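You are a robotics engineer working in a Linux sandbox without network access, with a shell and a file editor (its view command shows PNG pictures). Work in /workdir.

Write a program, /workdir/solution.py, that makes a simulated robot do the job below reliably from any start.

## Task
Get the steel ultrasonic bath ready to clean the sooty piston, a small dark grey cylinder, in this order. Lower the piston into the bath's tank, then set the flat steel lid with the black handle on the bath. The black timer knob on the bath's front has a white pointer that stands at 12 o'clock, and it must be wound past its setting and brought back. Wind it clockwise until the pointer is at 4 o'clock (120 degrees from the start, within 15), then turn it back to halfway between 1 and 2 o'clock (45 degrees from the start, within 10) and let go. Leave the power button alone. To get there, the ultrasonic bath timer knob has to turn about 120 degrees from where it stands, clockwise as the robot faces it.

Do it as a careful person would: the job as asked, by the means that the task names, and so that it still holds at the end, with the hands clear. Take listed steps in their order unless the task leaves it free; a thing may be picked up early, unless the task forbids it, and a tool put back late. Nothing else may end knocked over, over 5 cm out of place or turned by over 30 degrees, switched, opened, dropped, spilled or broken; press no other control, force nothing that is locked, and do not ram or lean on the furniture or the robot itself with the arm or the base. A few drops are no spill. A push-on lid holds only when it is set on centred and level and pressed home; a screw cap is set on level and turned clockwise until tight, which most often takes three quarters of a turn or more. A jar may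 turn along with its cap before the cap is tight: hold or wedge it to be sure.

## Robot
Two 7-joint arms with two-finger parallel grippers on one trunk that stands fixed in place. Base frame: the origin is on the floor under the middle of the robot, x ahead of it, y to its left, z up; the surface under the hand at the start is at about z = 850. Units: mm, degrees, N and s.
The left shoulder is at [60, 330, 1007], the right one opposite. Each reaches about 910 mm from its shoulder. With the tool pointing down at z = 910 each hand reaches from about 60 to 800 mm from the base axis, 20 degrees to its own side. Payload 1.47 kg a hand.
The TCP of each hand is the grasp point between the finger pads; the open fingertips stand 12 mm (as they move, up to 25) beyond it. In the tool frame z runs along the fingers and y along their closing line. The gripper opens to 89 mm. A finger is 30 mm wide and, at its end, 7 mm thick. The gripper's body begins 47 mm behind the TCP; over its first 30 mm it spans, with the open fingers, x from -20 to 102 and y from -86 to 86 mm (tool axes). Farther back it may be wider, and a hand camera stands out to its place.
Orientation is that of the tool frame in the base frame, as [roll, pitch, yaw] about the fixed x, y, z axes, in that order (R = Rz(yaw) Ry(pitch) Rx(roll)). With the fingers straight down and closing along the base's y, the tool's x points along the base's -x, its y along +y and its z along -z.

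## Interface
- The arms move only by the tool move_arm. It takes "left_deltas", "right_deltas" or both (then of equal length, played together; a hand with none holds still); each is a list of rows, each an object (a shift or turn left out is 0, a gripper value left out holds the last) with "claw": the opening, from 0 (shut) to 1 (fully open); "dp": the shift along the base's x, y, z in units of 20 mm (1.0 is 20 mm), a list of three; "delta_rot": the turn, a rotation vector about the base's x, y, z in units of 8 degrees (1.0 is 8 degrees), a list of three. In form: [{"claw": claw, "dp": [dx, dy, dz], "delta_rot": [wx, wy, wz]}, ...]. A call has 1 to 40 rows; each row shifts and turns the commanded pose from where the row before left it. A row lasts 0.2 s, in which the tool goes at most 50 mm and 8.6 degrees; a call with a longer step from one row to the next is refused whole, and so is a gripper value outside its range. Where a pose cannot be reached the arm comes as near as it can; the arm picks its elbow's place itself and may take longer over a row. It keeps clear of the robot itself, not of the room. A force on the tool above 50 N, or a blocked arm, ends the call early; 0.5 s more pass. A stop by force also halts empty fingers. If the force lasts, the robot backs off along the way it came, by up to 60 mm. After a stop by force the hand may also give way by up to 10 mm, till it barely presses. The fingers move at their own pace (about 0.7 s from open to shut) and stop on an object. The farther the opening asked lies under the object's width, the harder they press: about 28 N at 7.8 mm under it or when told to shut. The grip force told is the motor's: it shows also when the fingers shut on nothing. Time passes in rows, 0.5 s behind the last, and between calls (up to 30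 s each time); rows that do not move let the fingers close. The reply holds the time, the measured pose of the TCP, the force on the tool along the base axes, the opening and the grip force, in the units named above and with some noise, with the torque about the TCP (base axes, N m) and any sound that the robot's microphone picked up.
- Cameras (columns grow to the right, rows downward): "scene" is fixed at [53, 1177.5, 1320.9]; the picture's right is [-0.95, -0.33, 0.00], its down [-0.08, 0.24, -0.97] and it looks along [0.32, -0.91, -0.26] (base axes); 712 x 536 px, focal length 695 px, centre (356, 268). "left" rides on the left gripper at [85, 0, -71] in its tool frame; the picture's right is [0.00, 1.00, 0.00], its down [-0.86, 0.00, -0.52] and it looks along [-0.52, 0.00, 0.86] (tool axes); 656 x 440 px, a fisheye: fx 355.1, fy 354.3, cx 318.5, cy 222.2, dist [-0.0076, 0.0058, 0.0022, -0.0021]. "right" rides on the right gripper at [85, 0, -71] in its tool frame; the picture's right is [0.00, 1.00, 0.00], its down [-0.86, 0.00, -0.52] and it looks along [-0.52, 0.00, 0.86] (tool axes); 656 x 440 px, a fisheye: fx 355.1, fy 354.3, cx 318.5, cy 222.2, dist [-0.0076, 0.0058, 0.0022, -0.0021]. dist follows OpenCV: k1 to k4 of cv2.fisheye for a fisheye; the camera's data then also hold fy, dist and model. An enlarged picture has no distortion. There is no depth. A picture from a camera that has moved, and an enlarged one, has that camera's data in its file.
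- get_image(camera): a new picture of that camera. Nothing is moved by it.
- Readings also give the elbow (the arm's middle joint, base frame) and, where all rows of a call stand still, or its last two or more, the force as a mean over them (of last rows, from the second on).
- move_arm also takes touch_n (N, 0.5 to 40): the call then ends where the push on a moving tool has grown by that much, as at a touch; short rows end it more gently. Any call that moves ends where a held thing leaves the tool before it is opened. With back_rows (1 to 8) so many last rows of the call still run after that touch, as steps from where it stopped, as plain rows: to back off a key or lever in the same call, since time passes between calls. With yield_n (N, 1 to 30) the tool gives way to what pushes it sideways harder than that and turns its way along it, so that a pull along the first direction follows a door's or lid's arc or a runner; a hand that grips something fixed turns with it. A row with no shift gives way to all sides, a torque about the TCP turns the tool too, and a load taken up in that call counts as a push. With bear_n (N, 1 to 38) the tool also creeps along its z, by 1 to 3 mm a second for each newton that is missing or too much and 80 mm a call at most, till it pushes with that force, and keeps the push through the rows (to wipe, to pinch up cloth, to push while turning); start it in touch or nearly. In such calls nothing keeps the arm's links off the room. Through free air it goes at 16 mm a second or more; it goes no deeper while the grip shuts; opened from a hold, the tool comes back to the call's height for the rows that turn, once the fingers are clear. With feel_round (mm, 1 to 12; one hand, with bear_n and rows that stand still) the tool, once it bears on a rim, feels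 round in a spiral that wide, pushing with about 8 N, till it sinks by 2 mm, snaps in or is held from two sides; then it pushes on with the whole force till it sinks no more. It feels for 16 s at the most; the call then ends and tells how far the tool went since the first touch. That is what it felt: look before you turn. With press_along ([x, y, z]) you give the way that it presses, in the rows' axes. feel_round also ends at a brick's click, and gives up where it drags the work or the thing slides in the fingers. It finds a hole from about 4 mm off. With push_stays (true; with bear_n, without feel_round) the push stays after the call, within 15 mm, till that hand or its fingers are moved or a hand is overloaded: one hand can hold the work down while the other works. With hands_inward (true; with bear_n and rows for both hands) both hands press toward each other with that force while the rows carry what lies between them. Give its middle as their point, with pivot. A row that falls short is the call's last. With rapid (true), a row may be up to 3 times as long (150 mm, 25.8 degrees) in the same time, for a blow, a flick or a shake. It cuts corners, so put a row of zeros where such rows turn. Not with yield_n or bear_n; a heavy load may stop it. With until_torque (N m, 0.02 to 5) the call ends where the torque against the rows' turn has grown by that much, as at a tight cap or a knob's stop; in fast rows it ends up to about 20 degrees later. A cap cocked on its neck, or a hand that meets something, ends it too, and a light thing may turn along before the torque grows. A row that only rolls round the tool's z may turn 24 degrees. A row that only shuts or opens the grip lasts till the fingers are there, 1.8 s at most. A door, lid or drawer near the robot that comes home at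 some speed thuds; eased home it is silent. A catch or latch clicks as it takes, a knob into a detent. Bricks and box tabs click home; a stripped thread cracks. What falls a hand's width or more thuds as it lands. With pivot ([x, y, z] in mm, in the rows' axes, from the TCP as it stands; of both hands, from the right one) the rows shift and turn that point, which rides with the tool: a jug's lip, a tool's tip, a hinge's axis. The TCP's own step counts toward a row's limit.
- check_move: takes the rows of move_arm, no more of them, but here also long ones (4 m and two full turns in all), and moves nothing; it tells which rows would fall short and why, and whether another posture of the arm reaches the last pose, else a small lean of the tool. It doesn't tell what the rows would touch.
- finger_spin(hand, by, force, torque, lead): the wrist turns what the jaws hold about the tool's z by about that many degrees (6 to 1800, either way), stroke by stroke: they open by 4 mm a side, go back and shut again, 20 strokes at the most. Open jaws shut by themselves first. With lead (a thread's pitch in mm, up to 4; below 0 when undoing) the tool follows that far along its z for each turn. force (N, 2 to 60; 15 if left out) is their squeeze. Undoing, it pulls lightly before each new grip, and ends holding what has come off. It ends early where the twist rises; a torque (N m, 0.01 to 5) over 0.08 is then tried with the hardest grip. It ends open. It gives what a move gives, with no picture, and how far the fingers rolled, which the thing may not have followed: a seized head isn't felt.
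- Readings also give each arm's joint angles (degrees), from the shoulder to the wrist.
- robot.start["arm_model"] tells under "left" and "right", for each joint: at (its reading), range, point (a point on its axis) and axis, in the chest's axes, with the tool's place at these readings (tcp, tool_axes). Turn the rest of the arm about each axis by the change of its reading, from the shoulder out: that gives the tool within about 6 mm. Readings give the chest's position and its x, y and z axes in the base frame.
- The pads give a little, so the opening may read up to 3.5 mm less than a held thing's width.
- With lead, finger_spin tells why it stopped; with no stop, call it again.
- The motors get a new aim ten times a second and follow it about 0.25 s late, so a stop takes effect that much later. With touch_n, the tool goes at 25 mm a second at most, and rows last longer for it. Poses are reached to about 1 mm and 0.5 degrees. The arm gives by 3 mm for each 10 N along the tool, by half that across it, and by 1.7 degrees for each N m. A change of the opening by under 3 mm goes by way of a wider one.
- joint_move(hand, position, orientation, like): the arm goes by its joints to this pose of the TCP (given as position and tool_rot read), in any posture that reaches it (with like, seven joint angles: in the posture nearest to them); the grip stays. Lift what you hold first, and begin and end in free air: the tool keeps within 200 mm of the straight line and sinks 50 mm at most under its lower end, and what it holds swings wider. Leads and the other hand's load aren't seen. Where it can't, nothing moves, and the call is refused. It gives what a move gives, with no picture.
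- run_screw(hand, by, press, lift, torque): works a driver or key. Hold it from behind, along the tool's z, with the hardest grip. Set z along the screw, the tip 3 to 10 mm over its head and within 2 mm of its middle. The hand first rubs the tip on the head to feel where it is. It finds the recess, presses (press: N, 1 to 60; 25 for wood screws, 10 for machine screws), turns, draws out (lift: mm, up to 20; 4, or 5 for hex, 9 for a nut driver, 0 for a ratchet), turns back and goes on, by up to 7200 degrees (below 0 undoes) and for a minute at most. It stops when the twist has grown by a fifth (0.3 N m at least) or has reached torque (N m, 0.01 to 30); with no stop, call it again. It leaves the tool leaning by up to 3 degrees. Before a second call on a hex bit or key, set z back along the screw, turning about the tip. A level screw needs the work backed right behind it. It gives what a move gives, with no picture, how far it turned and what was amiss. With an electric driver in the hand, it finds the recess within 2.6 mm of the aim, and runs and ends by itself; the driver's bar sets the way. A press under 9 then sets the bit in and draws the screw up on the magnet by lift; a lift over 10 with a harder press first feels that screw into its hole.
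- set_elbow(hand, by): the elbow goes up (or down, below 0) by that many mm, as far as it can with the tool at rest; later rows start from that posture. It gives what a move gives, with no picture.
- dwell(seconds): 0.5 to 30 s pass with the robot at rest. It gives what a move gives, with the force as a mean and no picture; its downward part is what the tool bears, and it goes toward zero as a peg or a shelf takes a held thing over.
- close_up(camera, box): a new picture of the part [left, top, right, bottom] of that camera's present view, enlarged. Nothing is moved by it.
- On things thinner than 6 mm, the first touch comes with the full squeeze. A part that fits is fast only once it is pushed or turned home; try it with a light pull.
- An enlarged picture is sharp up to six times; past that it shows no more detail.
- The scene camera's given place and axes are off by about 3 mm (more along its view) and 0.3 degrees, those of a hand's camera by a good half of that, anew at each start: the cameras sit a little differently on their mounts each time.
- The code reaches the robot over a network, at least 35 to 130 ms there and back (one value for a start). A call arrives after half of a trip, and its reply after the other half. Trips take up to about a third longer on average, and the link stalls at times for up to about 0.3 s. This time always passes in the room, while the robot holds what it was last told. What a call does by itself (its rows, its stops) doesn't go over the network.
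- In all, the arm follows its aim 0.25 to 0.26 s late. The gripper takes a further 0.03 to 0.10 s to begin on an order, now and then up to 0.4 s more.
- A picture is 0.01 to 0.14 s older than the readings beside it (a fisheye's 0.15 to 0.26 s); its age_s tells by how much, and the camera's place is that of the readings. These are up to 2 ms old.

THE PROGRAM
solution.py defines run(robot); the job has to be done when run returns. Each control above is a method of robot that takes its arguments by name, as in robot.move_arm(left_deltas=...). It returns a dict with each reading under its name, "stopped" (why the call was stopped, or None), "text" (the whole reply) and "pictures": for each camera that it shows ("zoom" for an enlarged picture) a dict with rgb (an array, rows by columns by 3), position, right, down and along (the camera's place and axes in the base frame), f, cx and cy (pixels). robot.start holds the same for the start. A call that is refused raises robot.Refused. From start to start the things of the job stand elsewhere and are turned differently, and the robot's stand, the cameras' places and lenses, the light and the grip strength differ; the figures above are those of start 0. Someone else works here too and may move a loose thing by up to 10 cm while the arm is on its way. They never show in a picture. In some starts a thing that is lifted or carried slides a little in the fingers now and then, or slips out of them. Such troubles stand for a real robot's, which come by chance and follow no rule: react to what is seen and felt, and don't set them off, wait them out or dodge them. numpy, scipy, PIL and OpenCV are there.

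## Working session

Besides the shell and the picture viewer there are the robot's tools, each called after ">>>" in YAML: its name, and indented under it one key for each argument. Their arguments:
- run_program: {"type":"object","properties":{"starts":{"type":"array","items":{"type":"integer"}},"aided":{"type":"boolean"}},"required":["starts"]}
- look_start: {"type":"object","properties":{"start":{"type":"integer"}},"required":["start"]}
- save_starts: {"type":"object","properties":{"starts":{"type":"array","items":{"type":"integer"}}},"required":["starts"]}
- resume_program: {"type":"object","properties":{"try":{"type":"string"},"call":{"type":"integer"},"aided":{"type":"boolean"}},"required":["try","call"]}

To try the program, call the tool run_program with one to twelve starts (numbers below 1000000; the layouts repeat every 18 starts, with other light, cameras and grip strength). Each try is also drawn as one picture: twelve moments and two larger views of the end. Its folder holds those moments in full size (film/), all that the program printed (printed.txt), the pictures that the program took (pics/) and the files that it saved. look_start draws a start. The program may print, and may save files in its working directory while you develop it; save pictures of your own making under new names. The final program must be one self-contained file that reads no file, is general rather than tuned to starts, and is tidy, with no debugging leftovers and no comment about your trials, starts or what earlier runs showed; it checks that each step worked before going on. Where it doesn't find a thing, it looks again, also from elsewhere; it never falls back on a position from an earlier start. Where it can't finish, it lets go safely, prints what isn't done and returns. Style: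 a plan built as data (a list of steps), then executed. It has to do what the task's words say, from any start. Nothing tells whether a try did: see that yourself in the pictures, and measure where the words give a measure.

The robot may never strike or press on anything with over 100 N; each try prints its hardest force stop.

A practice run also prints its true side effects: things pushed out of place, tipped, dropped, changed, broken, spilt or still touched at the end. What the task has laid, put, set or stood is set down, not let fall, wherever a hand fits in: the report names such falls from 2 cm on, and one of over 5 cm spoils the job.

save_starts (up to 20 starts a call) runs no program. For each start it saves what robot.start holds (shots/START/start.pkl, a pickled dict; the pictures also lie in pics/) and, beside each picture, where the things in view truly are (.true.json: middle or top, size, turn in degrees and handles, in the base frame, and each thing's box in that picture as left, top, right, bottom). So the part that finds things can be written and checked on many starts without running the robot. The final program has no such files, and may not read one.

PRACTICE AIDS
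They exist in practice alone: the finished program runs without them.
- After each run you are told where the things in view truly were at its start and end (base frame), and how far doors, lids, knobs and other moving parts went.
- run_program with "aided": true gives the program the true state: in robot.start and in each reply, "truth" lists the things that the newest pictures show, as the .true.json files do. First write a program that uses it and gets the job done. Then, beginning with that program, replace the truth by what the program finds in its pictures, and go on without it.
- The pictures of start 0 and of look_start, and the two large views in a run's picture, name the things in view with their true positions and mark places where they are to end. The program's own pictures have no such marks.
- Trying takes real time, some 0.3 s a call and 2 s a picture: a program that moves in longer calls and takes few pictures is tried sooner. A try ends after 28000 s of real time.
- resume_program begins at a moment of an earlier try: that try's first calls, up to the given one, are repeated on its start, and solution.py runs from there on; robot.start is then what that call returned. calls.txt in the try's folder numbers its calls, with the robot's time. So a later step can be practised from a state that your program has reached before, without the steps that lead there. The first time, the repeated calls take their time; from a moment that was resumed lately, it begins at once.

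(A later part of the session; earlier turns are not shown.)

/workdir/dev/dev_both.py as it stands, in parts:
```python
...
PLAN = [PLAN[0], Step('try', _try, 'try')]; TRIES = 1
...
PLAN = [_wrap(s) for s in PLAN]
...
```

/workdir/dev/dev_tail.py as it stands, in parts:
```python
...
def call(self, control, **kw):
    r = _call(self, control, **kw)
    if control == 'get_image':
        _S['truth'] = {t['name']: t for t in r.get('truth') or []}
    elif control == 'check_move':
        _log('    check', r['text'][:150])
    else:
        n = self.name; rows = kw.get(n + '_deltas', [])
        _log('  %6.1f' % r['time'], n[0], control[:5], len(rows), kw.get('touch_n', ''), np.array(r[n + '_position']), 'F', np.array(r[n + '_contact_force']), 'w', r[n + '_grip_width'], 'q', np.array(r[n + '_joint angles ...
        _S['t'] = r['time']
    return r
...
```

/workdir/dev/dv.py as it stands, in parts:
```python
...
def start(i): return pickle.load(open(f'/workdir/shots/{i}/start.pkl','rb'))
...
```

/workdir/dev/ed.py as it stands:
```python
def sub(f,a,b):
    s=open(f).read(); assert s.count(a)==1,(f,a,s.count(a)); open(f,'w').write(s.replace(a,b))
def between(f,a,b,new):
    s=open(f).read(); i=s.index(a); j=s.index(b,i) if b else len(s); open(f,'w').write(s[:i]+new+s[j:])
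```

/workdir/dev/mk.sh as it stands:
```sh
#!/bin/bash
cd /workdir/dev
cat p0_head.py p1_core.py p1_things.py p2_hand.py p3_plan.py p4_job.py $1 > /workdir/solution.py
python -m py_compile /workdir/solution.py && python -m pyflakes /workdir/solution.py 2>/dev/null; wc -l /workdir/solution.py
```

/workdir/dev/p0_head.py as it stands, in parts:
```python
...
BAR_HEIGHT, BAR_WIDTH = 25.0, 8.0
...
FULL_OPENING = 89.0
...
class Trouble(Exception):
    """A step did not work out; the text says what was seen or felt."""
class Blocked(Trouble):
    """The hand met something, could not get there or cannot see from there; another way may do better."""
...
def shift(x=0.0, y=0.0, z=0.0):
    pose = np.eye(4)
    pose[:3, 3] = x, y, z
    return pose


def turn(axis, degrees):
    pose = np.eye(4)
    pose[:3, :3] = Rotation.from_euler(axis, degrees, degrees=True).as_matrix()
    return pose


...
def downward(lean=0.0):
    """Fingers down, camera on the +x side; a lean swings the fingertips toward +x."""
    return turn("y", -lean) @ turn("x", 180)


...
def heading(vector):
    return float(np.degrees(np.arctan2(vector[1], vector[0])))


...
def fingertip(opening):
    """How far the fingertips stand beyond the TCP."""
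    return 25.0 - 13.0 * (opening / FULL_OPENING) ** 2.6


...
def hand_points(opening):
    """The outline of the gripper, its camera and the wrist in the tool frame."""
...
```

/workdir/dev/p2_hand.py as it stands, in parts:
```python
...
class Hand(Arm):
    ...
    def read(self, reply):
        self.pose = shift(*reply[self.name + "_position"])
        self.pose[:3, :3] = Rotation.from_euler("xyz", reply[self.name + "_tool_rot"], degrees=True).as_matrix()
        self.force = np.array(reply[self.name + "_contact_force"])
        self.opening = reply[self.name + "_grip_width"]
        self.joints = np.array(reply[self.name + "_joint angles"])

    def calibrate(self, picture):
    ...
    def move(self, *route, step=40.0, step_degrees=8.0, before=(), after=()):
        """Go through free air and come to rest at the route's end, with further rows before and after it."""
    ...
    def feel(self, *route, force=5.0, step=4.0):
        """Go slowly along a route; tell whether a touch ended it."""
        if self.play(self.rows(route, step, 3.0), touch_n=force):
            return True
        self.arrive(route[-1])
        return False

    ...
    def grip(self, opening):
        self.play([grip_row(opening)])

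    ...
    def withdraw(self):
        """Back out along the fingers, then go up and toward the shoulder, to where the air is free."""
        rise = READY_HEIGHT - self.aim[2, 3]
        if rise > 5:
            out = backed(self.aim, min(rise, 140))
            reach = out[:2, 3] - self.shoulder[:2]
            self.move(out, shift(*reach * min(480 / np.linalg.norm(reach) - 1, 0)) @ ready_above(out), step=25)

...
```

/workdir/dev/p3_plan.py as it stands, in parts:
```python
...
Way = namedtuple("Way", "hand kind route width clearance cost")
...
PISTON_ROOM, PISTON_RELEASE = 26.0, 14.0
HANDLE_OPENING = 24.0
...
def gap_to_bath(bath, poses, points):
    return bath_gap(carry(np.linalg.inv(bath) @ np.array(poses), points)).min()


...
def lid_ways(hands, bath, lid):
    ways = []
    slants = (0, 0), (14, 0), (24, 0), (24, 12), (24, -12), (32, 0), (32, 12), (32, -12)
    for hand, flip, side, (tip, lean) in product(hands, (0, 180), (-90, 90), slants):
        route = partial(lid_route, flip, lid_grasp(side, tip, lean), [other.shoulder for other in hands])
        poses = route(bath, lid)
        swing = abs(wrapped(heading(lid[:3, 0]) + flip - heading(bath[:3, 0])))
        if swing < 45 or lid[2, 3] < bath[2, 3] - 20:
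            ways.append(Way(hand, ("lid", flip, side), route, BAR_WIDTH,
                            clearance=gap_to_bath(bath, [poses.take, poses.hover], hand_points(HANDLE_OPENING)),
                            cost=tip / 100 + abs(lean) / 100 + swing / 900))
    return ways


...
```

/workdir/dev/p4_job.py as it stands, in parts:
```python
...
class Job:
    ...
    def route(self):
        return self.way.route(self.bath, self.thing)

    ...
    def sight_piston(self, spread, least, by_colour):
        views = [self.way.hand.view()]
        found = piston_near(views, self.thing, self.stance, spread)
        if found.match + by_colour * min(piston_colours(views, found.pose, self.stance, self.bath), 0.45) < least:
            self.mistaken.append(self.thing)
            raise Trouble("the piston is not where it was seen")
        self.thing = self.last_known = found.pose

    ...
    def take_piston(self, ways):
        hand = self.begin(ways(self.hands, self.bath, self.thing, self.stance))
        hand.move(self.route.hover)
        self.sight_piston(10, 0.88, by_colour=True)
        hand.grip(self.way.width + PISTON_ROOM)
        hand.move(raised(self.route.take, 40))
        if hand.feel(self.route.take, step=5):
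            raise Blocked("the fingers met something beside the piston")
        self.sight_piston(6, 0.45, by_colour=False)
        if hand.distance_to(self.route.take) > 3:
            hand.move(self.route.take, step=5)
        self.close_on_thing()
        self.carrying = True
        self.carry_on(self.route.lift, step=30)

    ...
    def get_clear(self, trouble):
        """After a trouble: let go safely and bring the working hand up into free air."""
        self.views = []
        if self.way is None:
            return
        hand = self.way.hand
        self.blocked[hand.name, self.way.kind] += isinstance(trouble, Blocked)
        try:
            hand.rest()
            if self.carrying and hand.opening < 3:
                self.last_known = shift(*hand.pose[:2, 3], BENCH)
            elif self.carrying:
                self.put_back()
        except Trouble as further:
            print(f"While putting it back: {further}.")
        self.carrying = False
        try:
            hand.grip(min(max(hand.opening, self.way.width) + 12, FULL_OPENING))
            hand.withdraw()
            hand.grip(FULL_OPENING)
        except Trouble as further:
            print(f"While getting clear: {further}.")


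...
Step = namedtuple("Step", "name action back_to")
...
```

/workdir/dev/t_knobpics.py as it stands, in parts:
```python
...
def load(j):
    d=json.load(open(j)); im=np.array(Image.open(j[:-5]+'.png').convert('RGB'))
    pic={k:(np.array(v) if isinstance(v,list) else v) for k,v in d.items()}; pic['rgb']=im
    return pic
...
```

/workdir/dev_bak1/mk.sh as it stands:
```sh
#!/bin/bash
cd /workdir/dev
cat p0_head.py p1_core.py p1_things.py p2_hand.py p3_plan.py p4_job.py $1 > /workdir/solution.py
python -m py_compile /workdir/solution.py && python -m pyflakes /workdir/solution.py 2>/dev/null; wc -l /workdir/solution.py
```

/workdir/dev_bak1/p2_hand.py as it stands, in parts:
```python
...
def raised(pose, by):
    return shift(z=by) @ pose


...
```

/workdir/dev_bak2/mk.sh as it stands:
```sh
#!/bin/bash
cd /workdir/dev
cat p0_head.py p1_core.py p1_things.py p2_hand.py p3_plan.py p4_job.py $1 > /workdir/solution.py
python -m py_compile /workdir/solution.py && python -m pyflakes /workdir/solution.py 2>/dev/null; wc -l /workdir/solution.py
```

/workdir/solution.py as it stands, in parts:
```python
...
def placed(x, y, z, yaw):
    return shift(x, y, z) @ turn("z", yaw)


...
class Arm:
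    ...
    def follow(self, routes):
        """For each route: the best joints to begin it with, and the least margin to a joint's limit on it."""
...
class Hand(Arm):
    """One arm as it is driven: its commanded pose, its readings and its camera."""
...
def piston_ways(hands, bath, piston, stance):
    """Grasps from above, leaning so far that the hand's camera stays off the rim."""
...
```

```bash
cd /workdir/dev && python - <<'EOF'
from ed import *
sub('p4_job.py', '''        hand.move(self.route.hover)
        self.sight_piston(10, 0.88, by_colour=True)
        hand.grip(self.way.width + PISTON_ROOM)
        hand.move(raised(self.route.take, 40))
        if hand.feel(self.route.take, step=5):
''', '''        hand.grip(self.way.width + PISTON_ROOM)
        if hand.feel(self.route.hover, step=5):
            raise Blocked("the hand met something above the piston")
        self.sight_piston(10, 0.88, by_colour=True)
        if hand.feel(raised(self.route.take, 40), self.route.take, step=5):
''')
sub('p4_job.py', '''            hand.grip(min(max(hand.opening, self.way.width) + 12, FULL_OPENING))
            hand.withdraw()
''', '''            if hand.squeeze > 3:
                hand.grip(min(max(hand.opening, self.way.width) + 12, FULL_OPENING))
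            hand.withdraw()
''')
sub('p2_hand.py', '''        self.opening = reply[self.name + "_grip_width"]
''', '''        self.opening = reply[self.name + "_grip_width"]
        self.squeeze = reply[self.name + "_gripper_force"]
''')
sub('p3_plan.py', '''            ways.append(Way(hand, ("lid", flip, side), route, BAR_WIDTH,
                            clearance=gap_to_bath(bath, [poses.take, poses.hover], hand_points(HANDLE_OPENING)),
                            cost=tip / 100 + abs(lean) / 100 + swing / 900))
''', '''            gap = min(gap_to_bath(bath, [poses.hover], hand_points(FULL_OPENING)),
                      gap_to_bath(bath, [poses.take], hand_points(HANDLE_OPENING)))
            ways.append(Way(hand, ("lid", flip, side), route, BAR_WIDTH,
                            clearance=gap, cost=tip / 100 + abs(lean) / 100 + swing / 900))
''')
EOF
grep -n "self.force\|\.force" p*.py; grep -h "gripper_force" -r ../runs/*/printed.txt | head -3; sed -i "s/'w', r\[n + '_grip_width'\],/'w', r[n + '_grip_width'], 'g', r[n + '_gripper_force'],/" dev_tail.py; ./mk.sh dev_tail.py
```

```text
p2_hand.py:36:        self.force = np.array(reply[self.name + "_contact_force"])
left_gripper_force: 0.0
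right_gripper_force: 0.1
left_gripper_force: 0.1
1407 /workdir/solution.py
```

```bash
cd /workdir/dev && python - <<'EOF'
from ed import *
sub('p2_hand.py', '''        self.force = np.array(reply[self.name + "_contact_force"])
''', '')
EOF
cat > dev_short.py <<'EOF'

def _put(job):
    """dev: set the piston down beside the bath's front, then go on as usual"""
    if _first.pop() if _first else False:
        hand = job.way.hand; r = job.route
        spot = job.bath @ shift(-141, -107, -156.5)
        put = shift(*(spot - job.thing)[:3, 3]) @ r.take
        grasp = np.linalg.inv(job.thing) @ r.take
        put = spot @ turn('z', -75) @ shift(z=-1.5) @ downward(0) @ shift(z=-fingertip(40))
        lean = np.degrees(np.arccos(-r.take[2, 2]))
        put = spot @ turn('z', -75) @ turn('z', -heading(grasp[:2, 0])) @ grasp
        hand.move(raised(put, 230)); hand.feel(raised(put, -5), force=3, step=5)
        hand.grip(56); hand.move(raised(put, 250)); hand.grip(89)
        job.carrying = False; job.last_known = spot; job.views = []
        raise Trouble('dev')
_first = [True]
PLAN.insert(4, Step('dev put', _put, 'find the piston'))
EOF
cat dev_short.py dev_tail.py > dev_both.py && ./mk.sh dev_both.py
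```

```text
1423 /workdir/solution.py
```

>>> run_program:
  starts: [9,14]
  aided: true

```text
start 9: the program ran to its end; ended at 540 s after 244 calls; force stops 0; side effects: none; picture: runs/033_start9/film.png
truly, at the start (base frame, mm): sooty piston middle [296.0, -49.0, 873.0], turned -128.0 degrees; bath lid middle [437.0, 308.0, 866.0], turned 138.0 degrees; ultrasonic bath middle [700.0, 210.0, 940.0], turned -90.0 degrees; ultrasonic bath timer knob middle [603.0, 176.0, 882.0], turned to 0.0 degrees (shut 0.0, open 270.0); brass jet block middle [400.0, -130.0, 858.0], turned -90.0 degrees
truly, at the end (base frame, mm): sooty piston middle [333.0, -476.0, 870.0], turned 81.0 degrees; bath top [700.0, 210.0, 910.0], turned -90.0 degrees; bath lid middle [437.0, 308.0, 866.0], turned 138.0 degrees; ultrasonic bath middle [700.0, 210.0, 940.0], turned -90.0 degrees; ultrasonic bath timer knob middle [603.0, 176.0, 882.0], turned to 0.0 degrees (shut 0.0, open 270.0); vice screw bar middle [215.0, 780.0, 896.0], turned to 0.0 degrees (shut 0.0, open 200.0); vice jaw middle [290.0, 780.0, 920.0], slid to 0.0 (shut 0.0, open 80.0)
truly, parts that move: ultrasonic bath timer knob turns from 0 (shut) to 270 (open) degrees: 0 at the start, 0 to 0 on the way, 0 at the end; degreaser bottle trigger turns from 0 (shut) to 20 (open) degrees: -0 at the start, -0 to -0 on the way, -0 at the end; ultrasonic bath power button slides from 0 (shut) to 2 (open) mm: -0 at the start, -0 to -0 on the way, -0 at the end; vice screw bar turns from 0 (shut) to 200 (open) degrees: 0 at the start, 0 to 0 on the way, 0 at the end; vice jaw slides from 0 (shut) to 80 (open) mm: 0 at the start, 0 to 0 on the way, 0 at the end; bottom left small-parts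 cabinet drawer slides from 0 (shut) to 125 (open) mm: 0 at the start, 0 to 0 on the way, 0 at the end; kitchen scale tare button slides from 0 (shut) to 2 (open) mm: -0 at the start, -0 to -0 on the way, -0 at the end
Could not pick up the piston: it slipped out of the left hand.
Could not pick up the piston: neither hand has a way to it.
Could not pick up the piston: the piston is not where it was seen.
Could not pick up the piston: neither hand has a way to it.
Could not pick up the piston: neither hand has a way to it.
Could not pick up the piston: neither hand has a way to it.
Could not pick up the piston: neither hand has a way to it.
Not done: find the piston; get the piston clear of the bath; pick up the piston; dev put; lower the piston into the tank; look into the tank; see the piston in the tank; find the lid; pick up the lid; set the lid on the bath; see the lid square on the bath; face the timer knob; wind the knob to 4 o'clock; turn the knob back to its setting; take the hand away.
t 539.7 None

start 14: the program ran to its end; ended at 253 s after 109 calls; force stops 0; side effects: none; picture: runs/033_start14/film.png
truly, at the start (base frame, mm): sooty piston middle [474.0, -181.0, 873.0], turned -155.0 degrees; bath lid middle [473.0, 191.0, 866.0], turned 174.0 degrees; ultrasonic bath middle [649.0, -90.0, 940.0], turned -90.0 degrees; ultrasonic bath timer knob middle [553.0, -124.0, 882.0], turned to 0.0 degrees (shut 0.0, open 270.0); degreaser bottle trigger middle [639.0, -241.0, 1030.0], turned to -0.0 degrees (shut 0.0, open 20.0); new spark plug middle [510.0, -280.0, 894.0], turned -90.0 degrees
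truly, at the end (base frame, mm): bath lid middle [648.0, -88.0, 1046.0], turned 90.0 degrees; ultrasonic bath middle [649.0, -90.0, 940.0], turned -90.0 degrees; ultrasonic bath timer knob middle [553.0, -124.0, 882.0], turned to 42.5 degrees (shut 0.0, open 270.0); degreaser bottle trigger middle [639.0, -241.0, 1030.0], turned to -0.0 degrees (shut 0.0, open 20.0); ultrasonic bath power button middle [559.0, -185.0, 876.0], slid to -0.0 (shut 0.0, open 2.0); new spark plug middle [510.0, -280.0, 894.0], turned -90.0 degrees; spark plug stand middle [510.0, -280.0, 861.0], turned -90.0 degrees; degreaser bottle middle [650.0, -270.0, 962.0], turned -70.0 degrees; sponge middle [350.0, -750.0, 866.0]; brass jet block middle [350.0, -430.0, 858.0], turned -90.0 degrees; new air filter middle [500.0, -450.0, 877.0], turned -86.0 degrees; spare sprocket middle [350.0, -900.0, 852.0], turned -90.0 degrees; open grease tin middle [510.0, -590.0, 868.0], turned -90.0 degrees
truly, parts that move: ultrasonic bath timer knob turns from 0 (shut) to 270 (open) degrees: 0 at the start, 0 to 130.5 on the way, 42.5 at the end; degreaser bottle trigger turns from 0 (shut) to 20 (open) degrees: -0 at the start, -0 to -0 on the way, -0 at the end; ultrasonic bath power button slides from 0 (shut) to 2 (open) mm: -0 at the start, -0 to -0 on the way, -0 at the end; kitchen scale tare button slides from 0 (shut) to 2 (open) mm: -0 at the start, -0 to -0 on the way, -0 at the end; bottom right small-parts cabinet drawer slides from 0 (shut) to 125 (open) mm: 0 at the start, 0 to 0 on the way, 0 at the end; vice jaw slides from 0 (shut) to 80 (open) mm: 0 at the start, 0 to 0 on the way, 0 at the end; vice screw bar turns from 0 (shut) to 200 (open) degrees: 0 at the start, 0 to 0 on the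 way, 0 at the end; bottom third small-parts cabinet drawer slides from 0 (shut) to 125 (open) mm: 0 at the start, 0 to 0 on the way, 0 at the end
Could not dev put: the left hand fell short by 14 mm and 0 degrees.
Done: the piston is in the tank, the lid is on and the timer is set.
t 252.6 [-2, 131, 119, 120, 44]
```

```bash
cd /workdir && for s in 9 14; do sed -n '/# dev put/,/# look into/p' runs/033_start$s/log.txt | grep -v "view\|check every" | sed 's/ q \[[^]]*\]//' | cut -c1-120 | head -48; done; cd dev; ./mk.sh
```

```text
# dev put
    40.3 l move_ 6  [ 506.8 -195.2 1127.7] F [-0.4  0.5 -0.9] w 39.4 g 28.4  
    46.7 l move_ 40 3 [ 506.8 -197.3  994. ] F [-0.6  0.1  0.1] w 39.4 g 27.5 stopped in row 29 (left hand): the force o
    47.7 l move_ 1  [ 505.8 -198.   995.1] F [-2.7 -0.3  1.1] w 55.2 g 0.0  thud
    49.2 l move_ 6  [ 505.2 -195.3 1133.6] F [-0.3 -1.  -0.7] w 55.5 g 0.0  
!! the left hand fell short by 14 mm and 0 degrees
    50.2 l dwell 0  [ 505.1 -195.1 1133.1] F [0.6 0.1 0.6] w 55.5 g 0.0  
    53.2 l move_ 12  [ 369.8  -36.9 1138.5] F [ 1.2  0.1 -0.2] w 55.5 g 0.1  
    57.3 l move_ 18  [ 475.4 -181.9  922.7] F [-0.1 -1.1  0.2] w 55.5 g 0.0  
    58.7 l move_ 15 4 [ 476.1 -182.3  911.4] F [-0.2  0.4  0.9] w 55.5 g 0.9 stopped in row 4 (left hand): the force on 
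    62.3 l move_ 15  [ 362.3  -43.3 1138.7] F [-0.4 -0.2 -1. ] w 55.5 g 0.0  
    63.4 l move_ 1  [ 362.3  -43.9 1140. ] F [ 0.6  0.  -0.3] w 88.3 g 0.1  
# find the piston
    65.0 l joint 0  [ 359.6  270.7 1149.7] F [ 0.2 -0.1 -0.4] w 88.3 g 0.0  
    68.1 l move_ 13  [ 169.   629.7 1149.8] F [0.5 0.9 0.2] w 88.3 g 0.0  
    70.5 r joint 0  [ 418.8 -202.7 1219.7] F [ 0.3  0.2 -0.7] w 88.7 g 0.1  
    71.5 r dwell 0  [ 419.2 -203.2 1219.7] F [-1.   0.5  0.4] w 88.7 g 0.2  
    seek (array([ 441.9, -213.4,  870. ]), 'lying', np.float64(1.47))
    ok cpu 2.3 bath [648.1 -90.4] -0.3 thing [ 441.9 -213.4  870. ] lying
# get the piston clear of the bath
    ok cpu 0.0 bath [648.1 -90.4] -0.3 thing [ 441.9 -213.4  870. ] lying
# pick up the piston
    76.6 r joint 0  [ 442.4 -212.8 1139.7] F [ 0.6 -0.1  0.6] w 88.7 g 0.0  
    way right ('piston', 40.0, 1) clear 8.8 cost 0.14
    77.8 r move_ 1  [ 442.5 -212.8 1139.7] F [-0.3 -0.1 -0.1] w 65.9 g 0.1  
    84.1 r move_ 29 5.0 [ 442.2 -212.7  999.7] F [-0.1  1.1  0.1] w 65.9 g 0.1  
    fit lying [ 441.5 -212.7  870. ] yaw -58.8 tilt 0.0 m 0.79 s 1.00
    89.4 r move_ 23 5.0 [ 441.6 -212.8  891.7] F [-0.3  1.   0.1] w 65.9 g 0.0  
    fit lying [ 441.6 -212.5  870. ] yaw -59.2 tilt 0.0 m 0.85 s 1.00
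    91.1 r move_ 1  [ 441.7 -212.8  892. ] F [-0.8 -0.5 -0.5] w 39.2 g 28.0  
    92.2 r dwell 0  [ 441.7 -212.8  892. ] F [ 0.2  0.2 -0.7] w 39.2 g 27.7  
    94.5 r move_ 9  [ 442.5 -213.5 1096.9] F [-0.5  0.4 -0.5] w 39.2 g 26.8  
    held [-5.1 -0.7 21.3] yaw -58.0 tilt 90
    ok cpu 1.4 bath [648.1 -90.4] -0.3 thing [ 441.6 -212.5  870. ] lying
# dev put
    ok cpu 0.0 bath [648.1 -90.4] -0.3 thing [ 441.6 -212.5  870. ] lying
# lower the piston into the tank
    97.5 r move_ 12  [ 635.2  -89.8 1097.4] F [ 0.4 -0.1 -0.3] w 39.2 g 27.7  
    held [-5.6  0.2 21.8] yaw -62.0 tilt 96
    fit bath [ 648.5  -88.8 1030. ] yaw 0.0 tilt 0.0 m 0.96 s 0.69
   104.6 r move_ 31 5.0 [671.4 -89.7 955.8] F [-0.6 -0.8 -0.6] w 39.2 g 28.4  
   106.6 r move_ 13 3 [674.2 -88.9 952.1] F [ 0.5  1.7 -0.1] w 39.2 g 27.8 stopped in row 7 (right hand): the force on t
   107.5 r move_ 1  [674.1 -88.8 952.1] F [-0.2 -0.4  0.1] w 53.8 g 0.1  
   110.7 r move_ 13  [ 635.1  -89.4 1097.7] F [ 0.3  0.1 -0.1] w 53.8 g 0.0  
   111.8 r move_ 1  [ 635.1  -89.4 1097.7] F [ 0.8 -0.3 -0.1] w 88.0 g 0.1  
    ok cpu 0.2 bath [648.5 -88.8] 0.0 thing [ 441.6 -212.5  870. ] lying
# look into the tank
1334 /workdir/solution.py
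```

```bash
cd /workdir && sed -n '/slipped/,$p' runs/033_start9/log.txt | grep "seek\|view\|!!\|ok cpu\|check\|fit\|dwell" | sed 's/ F \[.*//; s/np.float64//' | cut -c1-130 | head -62
```

```text
!! it slipped out of the left hand
    41.4 l dwell 0  [ 297.3  -48.9 1102. ]
    47.5 l dwell 0  [ 265.6    2.2 1220. ]
  view 4
    seek None
    52.1 l dwell 0  [  47.3   50.3 1219.9]
  view 5
    seek (array([583.4, 175.5, 873.5]), 'upended', (0.98))
    seek (array([ 138.9, -140.8,  760. ]), 'lying', (1.03))
    66.3 r dwell 0  [ 338.  -299.1 1220.2]
  view 6
    seek (array([ 333.4, -470.6,  870. ]), 'lying', (1.05))
    71.4 r dwell 0  [ 464.6  -91.5 1220. ]
  view 7
    seek None
    81.5 l dwell 0  [ 337.8  299.5 1220.2]
  view 8
    seek (array([227.6, 881.1, 870. ]), 'lying', (0.99))
    91.8 r dwell 0  [ 517.3 -432.5 1219.5]
  view 9
    seek (array([547.9,  15.7, 873.5]), 'standing', (1.04))
   102.0 l dwell 0  [ 518.9  432.  1220.4]
  view 10
    seek None
   111.5 r dwell 0  [ 219.  -598.4 1220.4]
  view 11
    seek (array([562.3,  15.7, 870. ]), 'lying', (1.03))
    ok cpu 21.1 bath [701.7 208.3] -0.3 thing [ 333.4 -470.6  870. ] lying
    ok cpu 0.0 bath [701.7 208.3] -0.3 thing [ 333.4 -470.6  870. ] lying
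!! neither hand has a way to it
   125.8 r dwell 0  [  46.9  -50.6 1220.4]
  view 12
    seek None
    seek (array([ 138.5, -134.5,  760. ]), 'lying', (0.96))
   135.2 r dwell 0  [ 338.  -299.6 1220. ]
  view 13
    seek (array([ 332.9, -471.5,  870. ]), 'lying', (1.09))
   140.2 r dwell 0  [ 465.4  -91.6 1220.2]
  view 14
    seek None
   149.9 l dwell 0  [ 338.7  298.6 1220.3]
  view 15
    seek (array([227.3, 846.6, 870. ]), 'lying', (0.96))
   159.2 r dwell 0  [ 518.3 -431.9 1220.2]
  view 16
    seek (array([548.3,  15.7, 873.5]), 'standing', (1.09))
   168.6 l dwell 0  [ 518.8  431.8 1220.1]
  view 17
    seek None
   178.4 r dwell 0  [ 219.4 -598.6 1220. ]
  view 18
    seek None
   187.7 r dwell 0  [ 149.1  131.2 1219.8]
  view 19
    seek None
    seek None
    ok cpu 25.4 bath [701.7 208.3] -0.3 thing [548.3  15.7 873.5] 
    ok cpu 2.0 bath [701.7 208.3] -0.3 thing [548.3  15.7 873.5] 
    check every row is in reach
  view 20
    fit standing [545.5   7.3 873.5] yaw 0.0 tilt 0.0 m 0.20 s 1.00
!! the piston is not where it was seen
```

```bash
cd /workdir && python - <<'EOF'
import pickle, numpy as np, cv2
t=[]
for n in (6,9,11):
    v=pickle.load(open(f'runs/033_start9/v{n:02d}.pkl','rb')); t.append(v['pic']['rgb']); print(n, v['truth'].get('sooty piston'))
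cv2.imwrite('/tmp/p.png', np.hstack(t)[...,::-1])
import sys; sys.path.insert(0,'.')
import solution as S
st=pickle.load(open('shots/9/start.pkl','rb'))
class R: start=st
hands=[S.Hand(R,n) for n in S.HANDS]
bath=S.placed(701.7,208.3,1030,-0.3); p=S.placed(333,-476,870,81-90)
for yaw in (81,-9):
  p=S.placed(333,-476,870,yaw)
  ways=S.piston_ways(hands,bath,p,S.LYING)
  for h in hands:
    own=[w for w in ways if w.hand is h]
    j,m=h.follow([list(w.route(bath,p)) for w in own])
    print(yaw,h.name,[(round(w.clearance),round(x)) for w,x in zip(own,m)])
EOF
```

```text
6 {'name': 'sooty piston', 'centre': [333.0, -476.0, 870.0], 'size': [40.0, 40.0, 47.0], 'yaw': 81.0, 'tilt': 90, 'foot_top_z': [842.0, 898.0]}
9 {'name': 'sooty piston', 'centre': [333.0, -476.0, 870.0], 'size': [40.0, 40.0, 47.0], 'yaw': 81.0, 'tilt': 90, 'foot_top_z': [842.0, 898.0]}
11 {'name': 'sooty piston', 'centre': [333.0, -476.0, 870.0], 'size': [40.0, 40.0, 47.0], 'yaw': 81.0, 'tilt': 90, 'foot_top_z': [842.0, 898.0]}
81 left [(10, -261), (10, -172), (9, -191), (9, -742), (9, -274), (9, -162), (8, -184), (8, -734), (6, -276), (6, -151), (5, -275), (5, -151), (4, -176), (4, -726), (3, -288), (3, -114)]
81 right [(10, -123), (10, -119), (9, -118), (9, -936), (9, -106), (9, -108), (8, -108), (8, -927), (6, -96), (6, -91), (5, -99), (5, -90), (4, -94), (4, -915), (3, -90), (3, -84)]
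-9 left [(10, -191), (10, -744), (9, -172), (9, -261), (9, -184), (9, -735), (8, -162), (8, -274), (6, -176), (6, -727), (5, -176), (5, -726), (4, -151), (4, -275), (3, -170), (3, -721)]
-9 right [(10, -118), (10, -936), (9, -119), (9, -123), (9, -108), (9, -927), (8, -108), (8, -106), (6, -96), (6, -916), (5, -94), (5, -915), (4, -90), (4, -99), (3, -86), (3, -909)]
```

View /tmp/p.png

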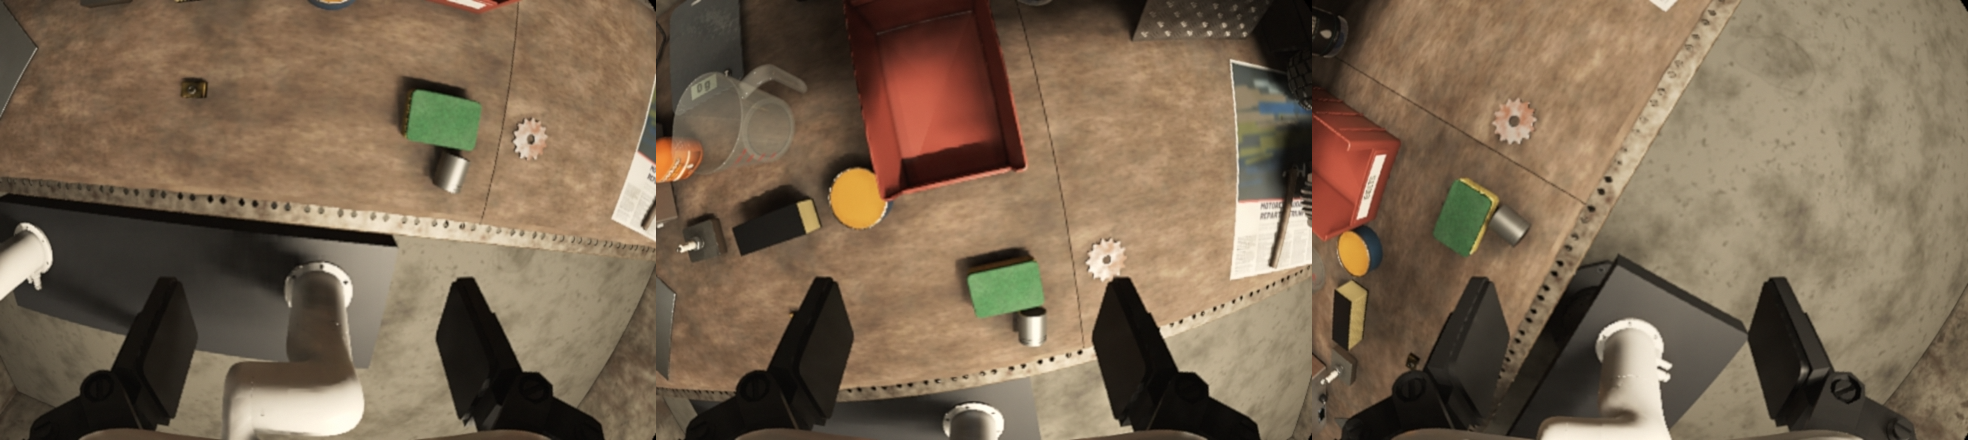

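```bash
cd /workdir && python dev/t_knobpics.py $(cd runs; ls -d 024_* 027_* 028_* 029_* | grep -v "72000\|90000") 2>&1 | grep -v nan | awk '{a[$1]=a[$1]" "int($3+0.5*($3>0))} END{for(k in a) print k,a[k]}' | sort | cut -c10- | paste - - | column -t -s$'\t'; sed -n '/# face the timer/,/# turn the knob back/p' runs/033_start14/log.txt | grep -v "view\|fit" | sed 's/ q \[[^]]*\]//' | cut -c1-110
```

```text
# face the timer knob
   167.3 r joint 0  [ 360.5 -269.4 1149.9] F [0.9 0.7 0.3] w 88.7 g 0.0  
   170.5 r move_ 13  [ 170.3 -629.8 1148.5] F [-0.7 -0.3  0. ] w 88.7 g 0.1  
   173.6 l joint 0  [ 427.5 -124.3 1140.4] F [-0.3 -0.5 -0.2] w 88.3 g 0.1  
    check every row is in reach
    way left ('knob', 45) clear 12.0 cost 0.00
   176.0 l move_ 9  [ 483.8 -121.7  891. ] F [ 0.9 -0.5 -0.1] w 88.3 g 0.0  
   177.2 l move_ 1  [ 483.7 -121.8  891. ] F [-0.4 -0.3 -0.2] w 34.5 g 0.0  
    ok cpu 0.7 bath [648.1 -89.1] -0.0 thing [ 560.1 -124.2  881.2] lying
# wind the knob to 4 o'clock
    pointer -1.6 0.0
   180.3 l move_ 12 5.0 [ 528.8 -122.6  892.2] F [ 0.3  0.1 -0.7] w 34.5 g 0.0  
   183.7 l move_ 14  [ 527.8 -120.4  892.4] F [ 0.3  0.3 -0.6] w 34.5 g 0.0  
   188.0 l move_ 17  [ 528.3 -126.2  891.2] F [ 0.  -0.1  0.7] w 34.5 g 0.0  
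   191.4 l move_ 14  [ 529.  -119.9  891.6] F [ 0.3 -0.1  0.5] w 34.5 g 0.0  
   195.7 l move_ 17  [ 528.3 -126.6  890.2] F [ 0.6  0.4 -0.2] w 33.7 g 0.0  click
   199.1 l move_ 14  [ 528.7 -120.4  891.1] F [-0.4 -0.5  0.5] w 33.7 g 0.0  
   203.4 l move_ 17  [ 527.5 -127.9  890.9] F [ 0.  -1.1 -0.6] w 33.7 g 0.2  
   206.8 l move_ 14  [ 528.3 -124.1  891.3] F [ 0.2  0.1 -0.3] w 33.7 g 0.2  
   208.8 l move_ 7  [ 483.3 -125.6  891.2] F [-0.3  0.1  0.1] w 33.7 g 0.1  
    pointer 130.7 130.5
   211.8 l move_ 12 5.0 [ 527.6 -123.8  890.8] F [-0.2 -0.1  0.1] w 33.7 g 0.0  
   215.2 l move_ 14  [ 527.6 -126.2  891.5] F [0.  0.2 0.7] w 33.7 g 0.1  
   219.8 l move_ 17  [ 528.1 -121.9  891.6] F [-0.7  0.4  0.3] w 34.0 g 0.1  
   223.1 l move_ 14  [ 528.  -124.1  891.1] F [ 0.1 -0.2  0.6] w 34.0 g 0.2  
   225.1 l move_ 7  [ 483.4 -124.8  891.4] F [ 0.9  0.1 -1.2] w 34.0 g 0.0  
    pointer 119.4 118.4
    ok cpu 0.5 bath [648.1 -89.1] -0.0 thing [ 560.1 -124.2  881.2] lying
# turn the knob back to its settingbash: column: command not found
```

```bash
cd /workdir && python dev/t_knobpics.py $(cd runs; ls -d 024_* 027_* 028_* 029_* | grep -v "72000\|90000") 2>&1 | grep -v nan | awk '{a[$1]=a[$1]" "int($3+0.5*($3>0))} END{for(k in a) print k,a[k]}' | sort | cut -c10- | paste - - - ; grep -c click runs/*/log.txt | grep -v ":0" | tr '\n' ' '; grep -h -B1 -A1 click runs/030_start90013/log.txt runs/033_start14/log.txt | sed 's/ q \[[^]]*\]//' | cut -c1-120 | tail -20
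```

```text
72001  0 0 121 121 42	72002  0 -1 119 119 54 47	72003  -1 0 123 122 51 46
72004  -1 0 121 121 40 46	72005  0 -1 116 116 50 46	72006  0 0 121 122 51 46
72007  0 0 119 118 53 45	72008  0 0 116 121 121 45	72009  0 -1 122 122 53 47
72010  -1 0 121 123 56 44	72011  0 -1 122 120 38 45	72012  -1 0 121 121 54 41
72013  0 0 120 120 41 45	72014  0 0 118 119 53 44	72015  0 0 117 119 54 42
72016  1 0 117 120 57 45	72017  0 -1 122 122 43	90001  0 -2 118 118 54 44
90002  0 -1 121 121 52 47	90003  -1 0 118 118 52 43	90004  1 -1 122 121 53 44
90005  0 -1 120 120 53 45	90006  -2 0 119 119 44	90007  0 -1 123 123 54 43
90008  -1 -1 119 119 52 45	90009  -2 -1 121 121 53 44	90010  -1 1 121 121 41
90011  -1 -2 121 121 52 45	90012  -1 -1 121 121 41	90013  0 0 132 119 120 54 45
90014  0 0 0 119 118 41 45	90015  0 1 119 119 54 44	90016  0 -1 121 118 53 45
90017  0 0 120 119 54 44		
runs/009_start10/log.txt:2 runs/010_start0/log.txt:2 runs/010_start17/log.txt:2 runs/010_start3/log.txt:2 runs/010_start4/log.txt:2 runs/010_start6/log.txt:2 runs/012_start17/log.txt:2 runs/015_start11/log.txt:2 runs/015_start12/log.txt:2 runs/015_start13/log.txt:2 runs/015_start14/log.txt:2 runs/015_start2/log.txt:2 runs/015_start5/log.txt:2 runs/015_start7/log.txt:2 runs/015_start9/log.txt:2 runs/030_start90013/log.txt:2 runs/033_start14/log.txt:2       KNOB before roll 79.5 hand [-20.1  -0.2   0.4] off [ 0.6 -0.3  0.4] true c [-7.8  0.   0.8]
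   219.5 l move_ 14  [529.2 122.1 891.5] F [ 4.1 -2.4 -0.1] w 22.7  click
      KNOB rolled 20 119.7 hand [20.1 -0.1  0.3] off [ 0.3 -0.1  0.6] true c [-7.8  0.   0.8]
--
      KNOB before roll 118.5 hand [18.3 -0.2  0.2] off [-0.8  0.4  0.3] true c [-7.8  0.   0.8]
   239.4 l move_ 14  [528.1 128.9 891.3] F [-0.3 -2.1  3.5] w 22.9  click
      KNOB rolled -18 81.8 hand [-18.4  -0.5   0.1] off [-0.7 -0.2  0.5] true c [-7.8  0.   0.8]
--
   191.4 l move_ 14  [ 529.  -119.9  891.6] F [ 0.3 -0.1  0.5] w 34.5 g 0.0  
   195.7 l move_ 17  [ 528.3 -126.6  890.2] F [ 0.6  0.4 -0.2] w 33.7 g 0.0  click
   199.1 l move_ 14  [ 528.7 -120.4  891.1] F [-0.4 -0.5  0.5] w 33.7 g 0.0  
--
   231.6 l move_ 14  [ 527.4 -127.7  891.4] F [ 0.1  0.6 -0.4] w 34.0 g 0.0  
   236.0 l move_ 17  [ 528.3 -120.9  891.1] F [-0.6 -0.3  0. ] w 34.0 g 0.0  click
   239.3 l move_ 14  [ 527.6 -127.6  890.2] F [ 0.1 -0.3  0.4] w 34.0 g 0.0  
```

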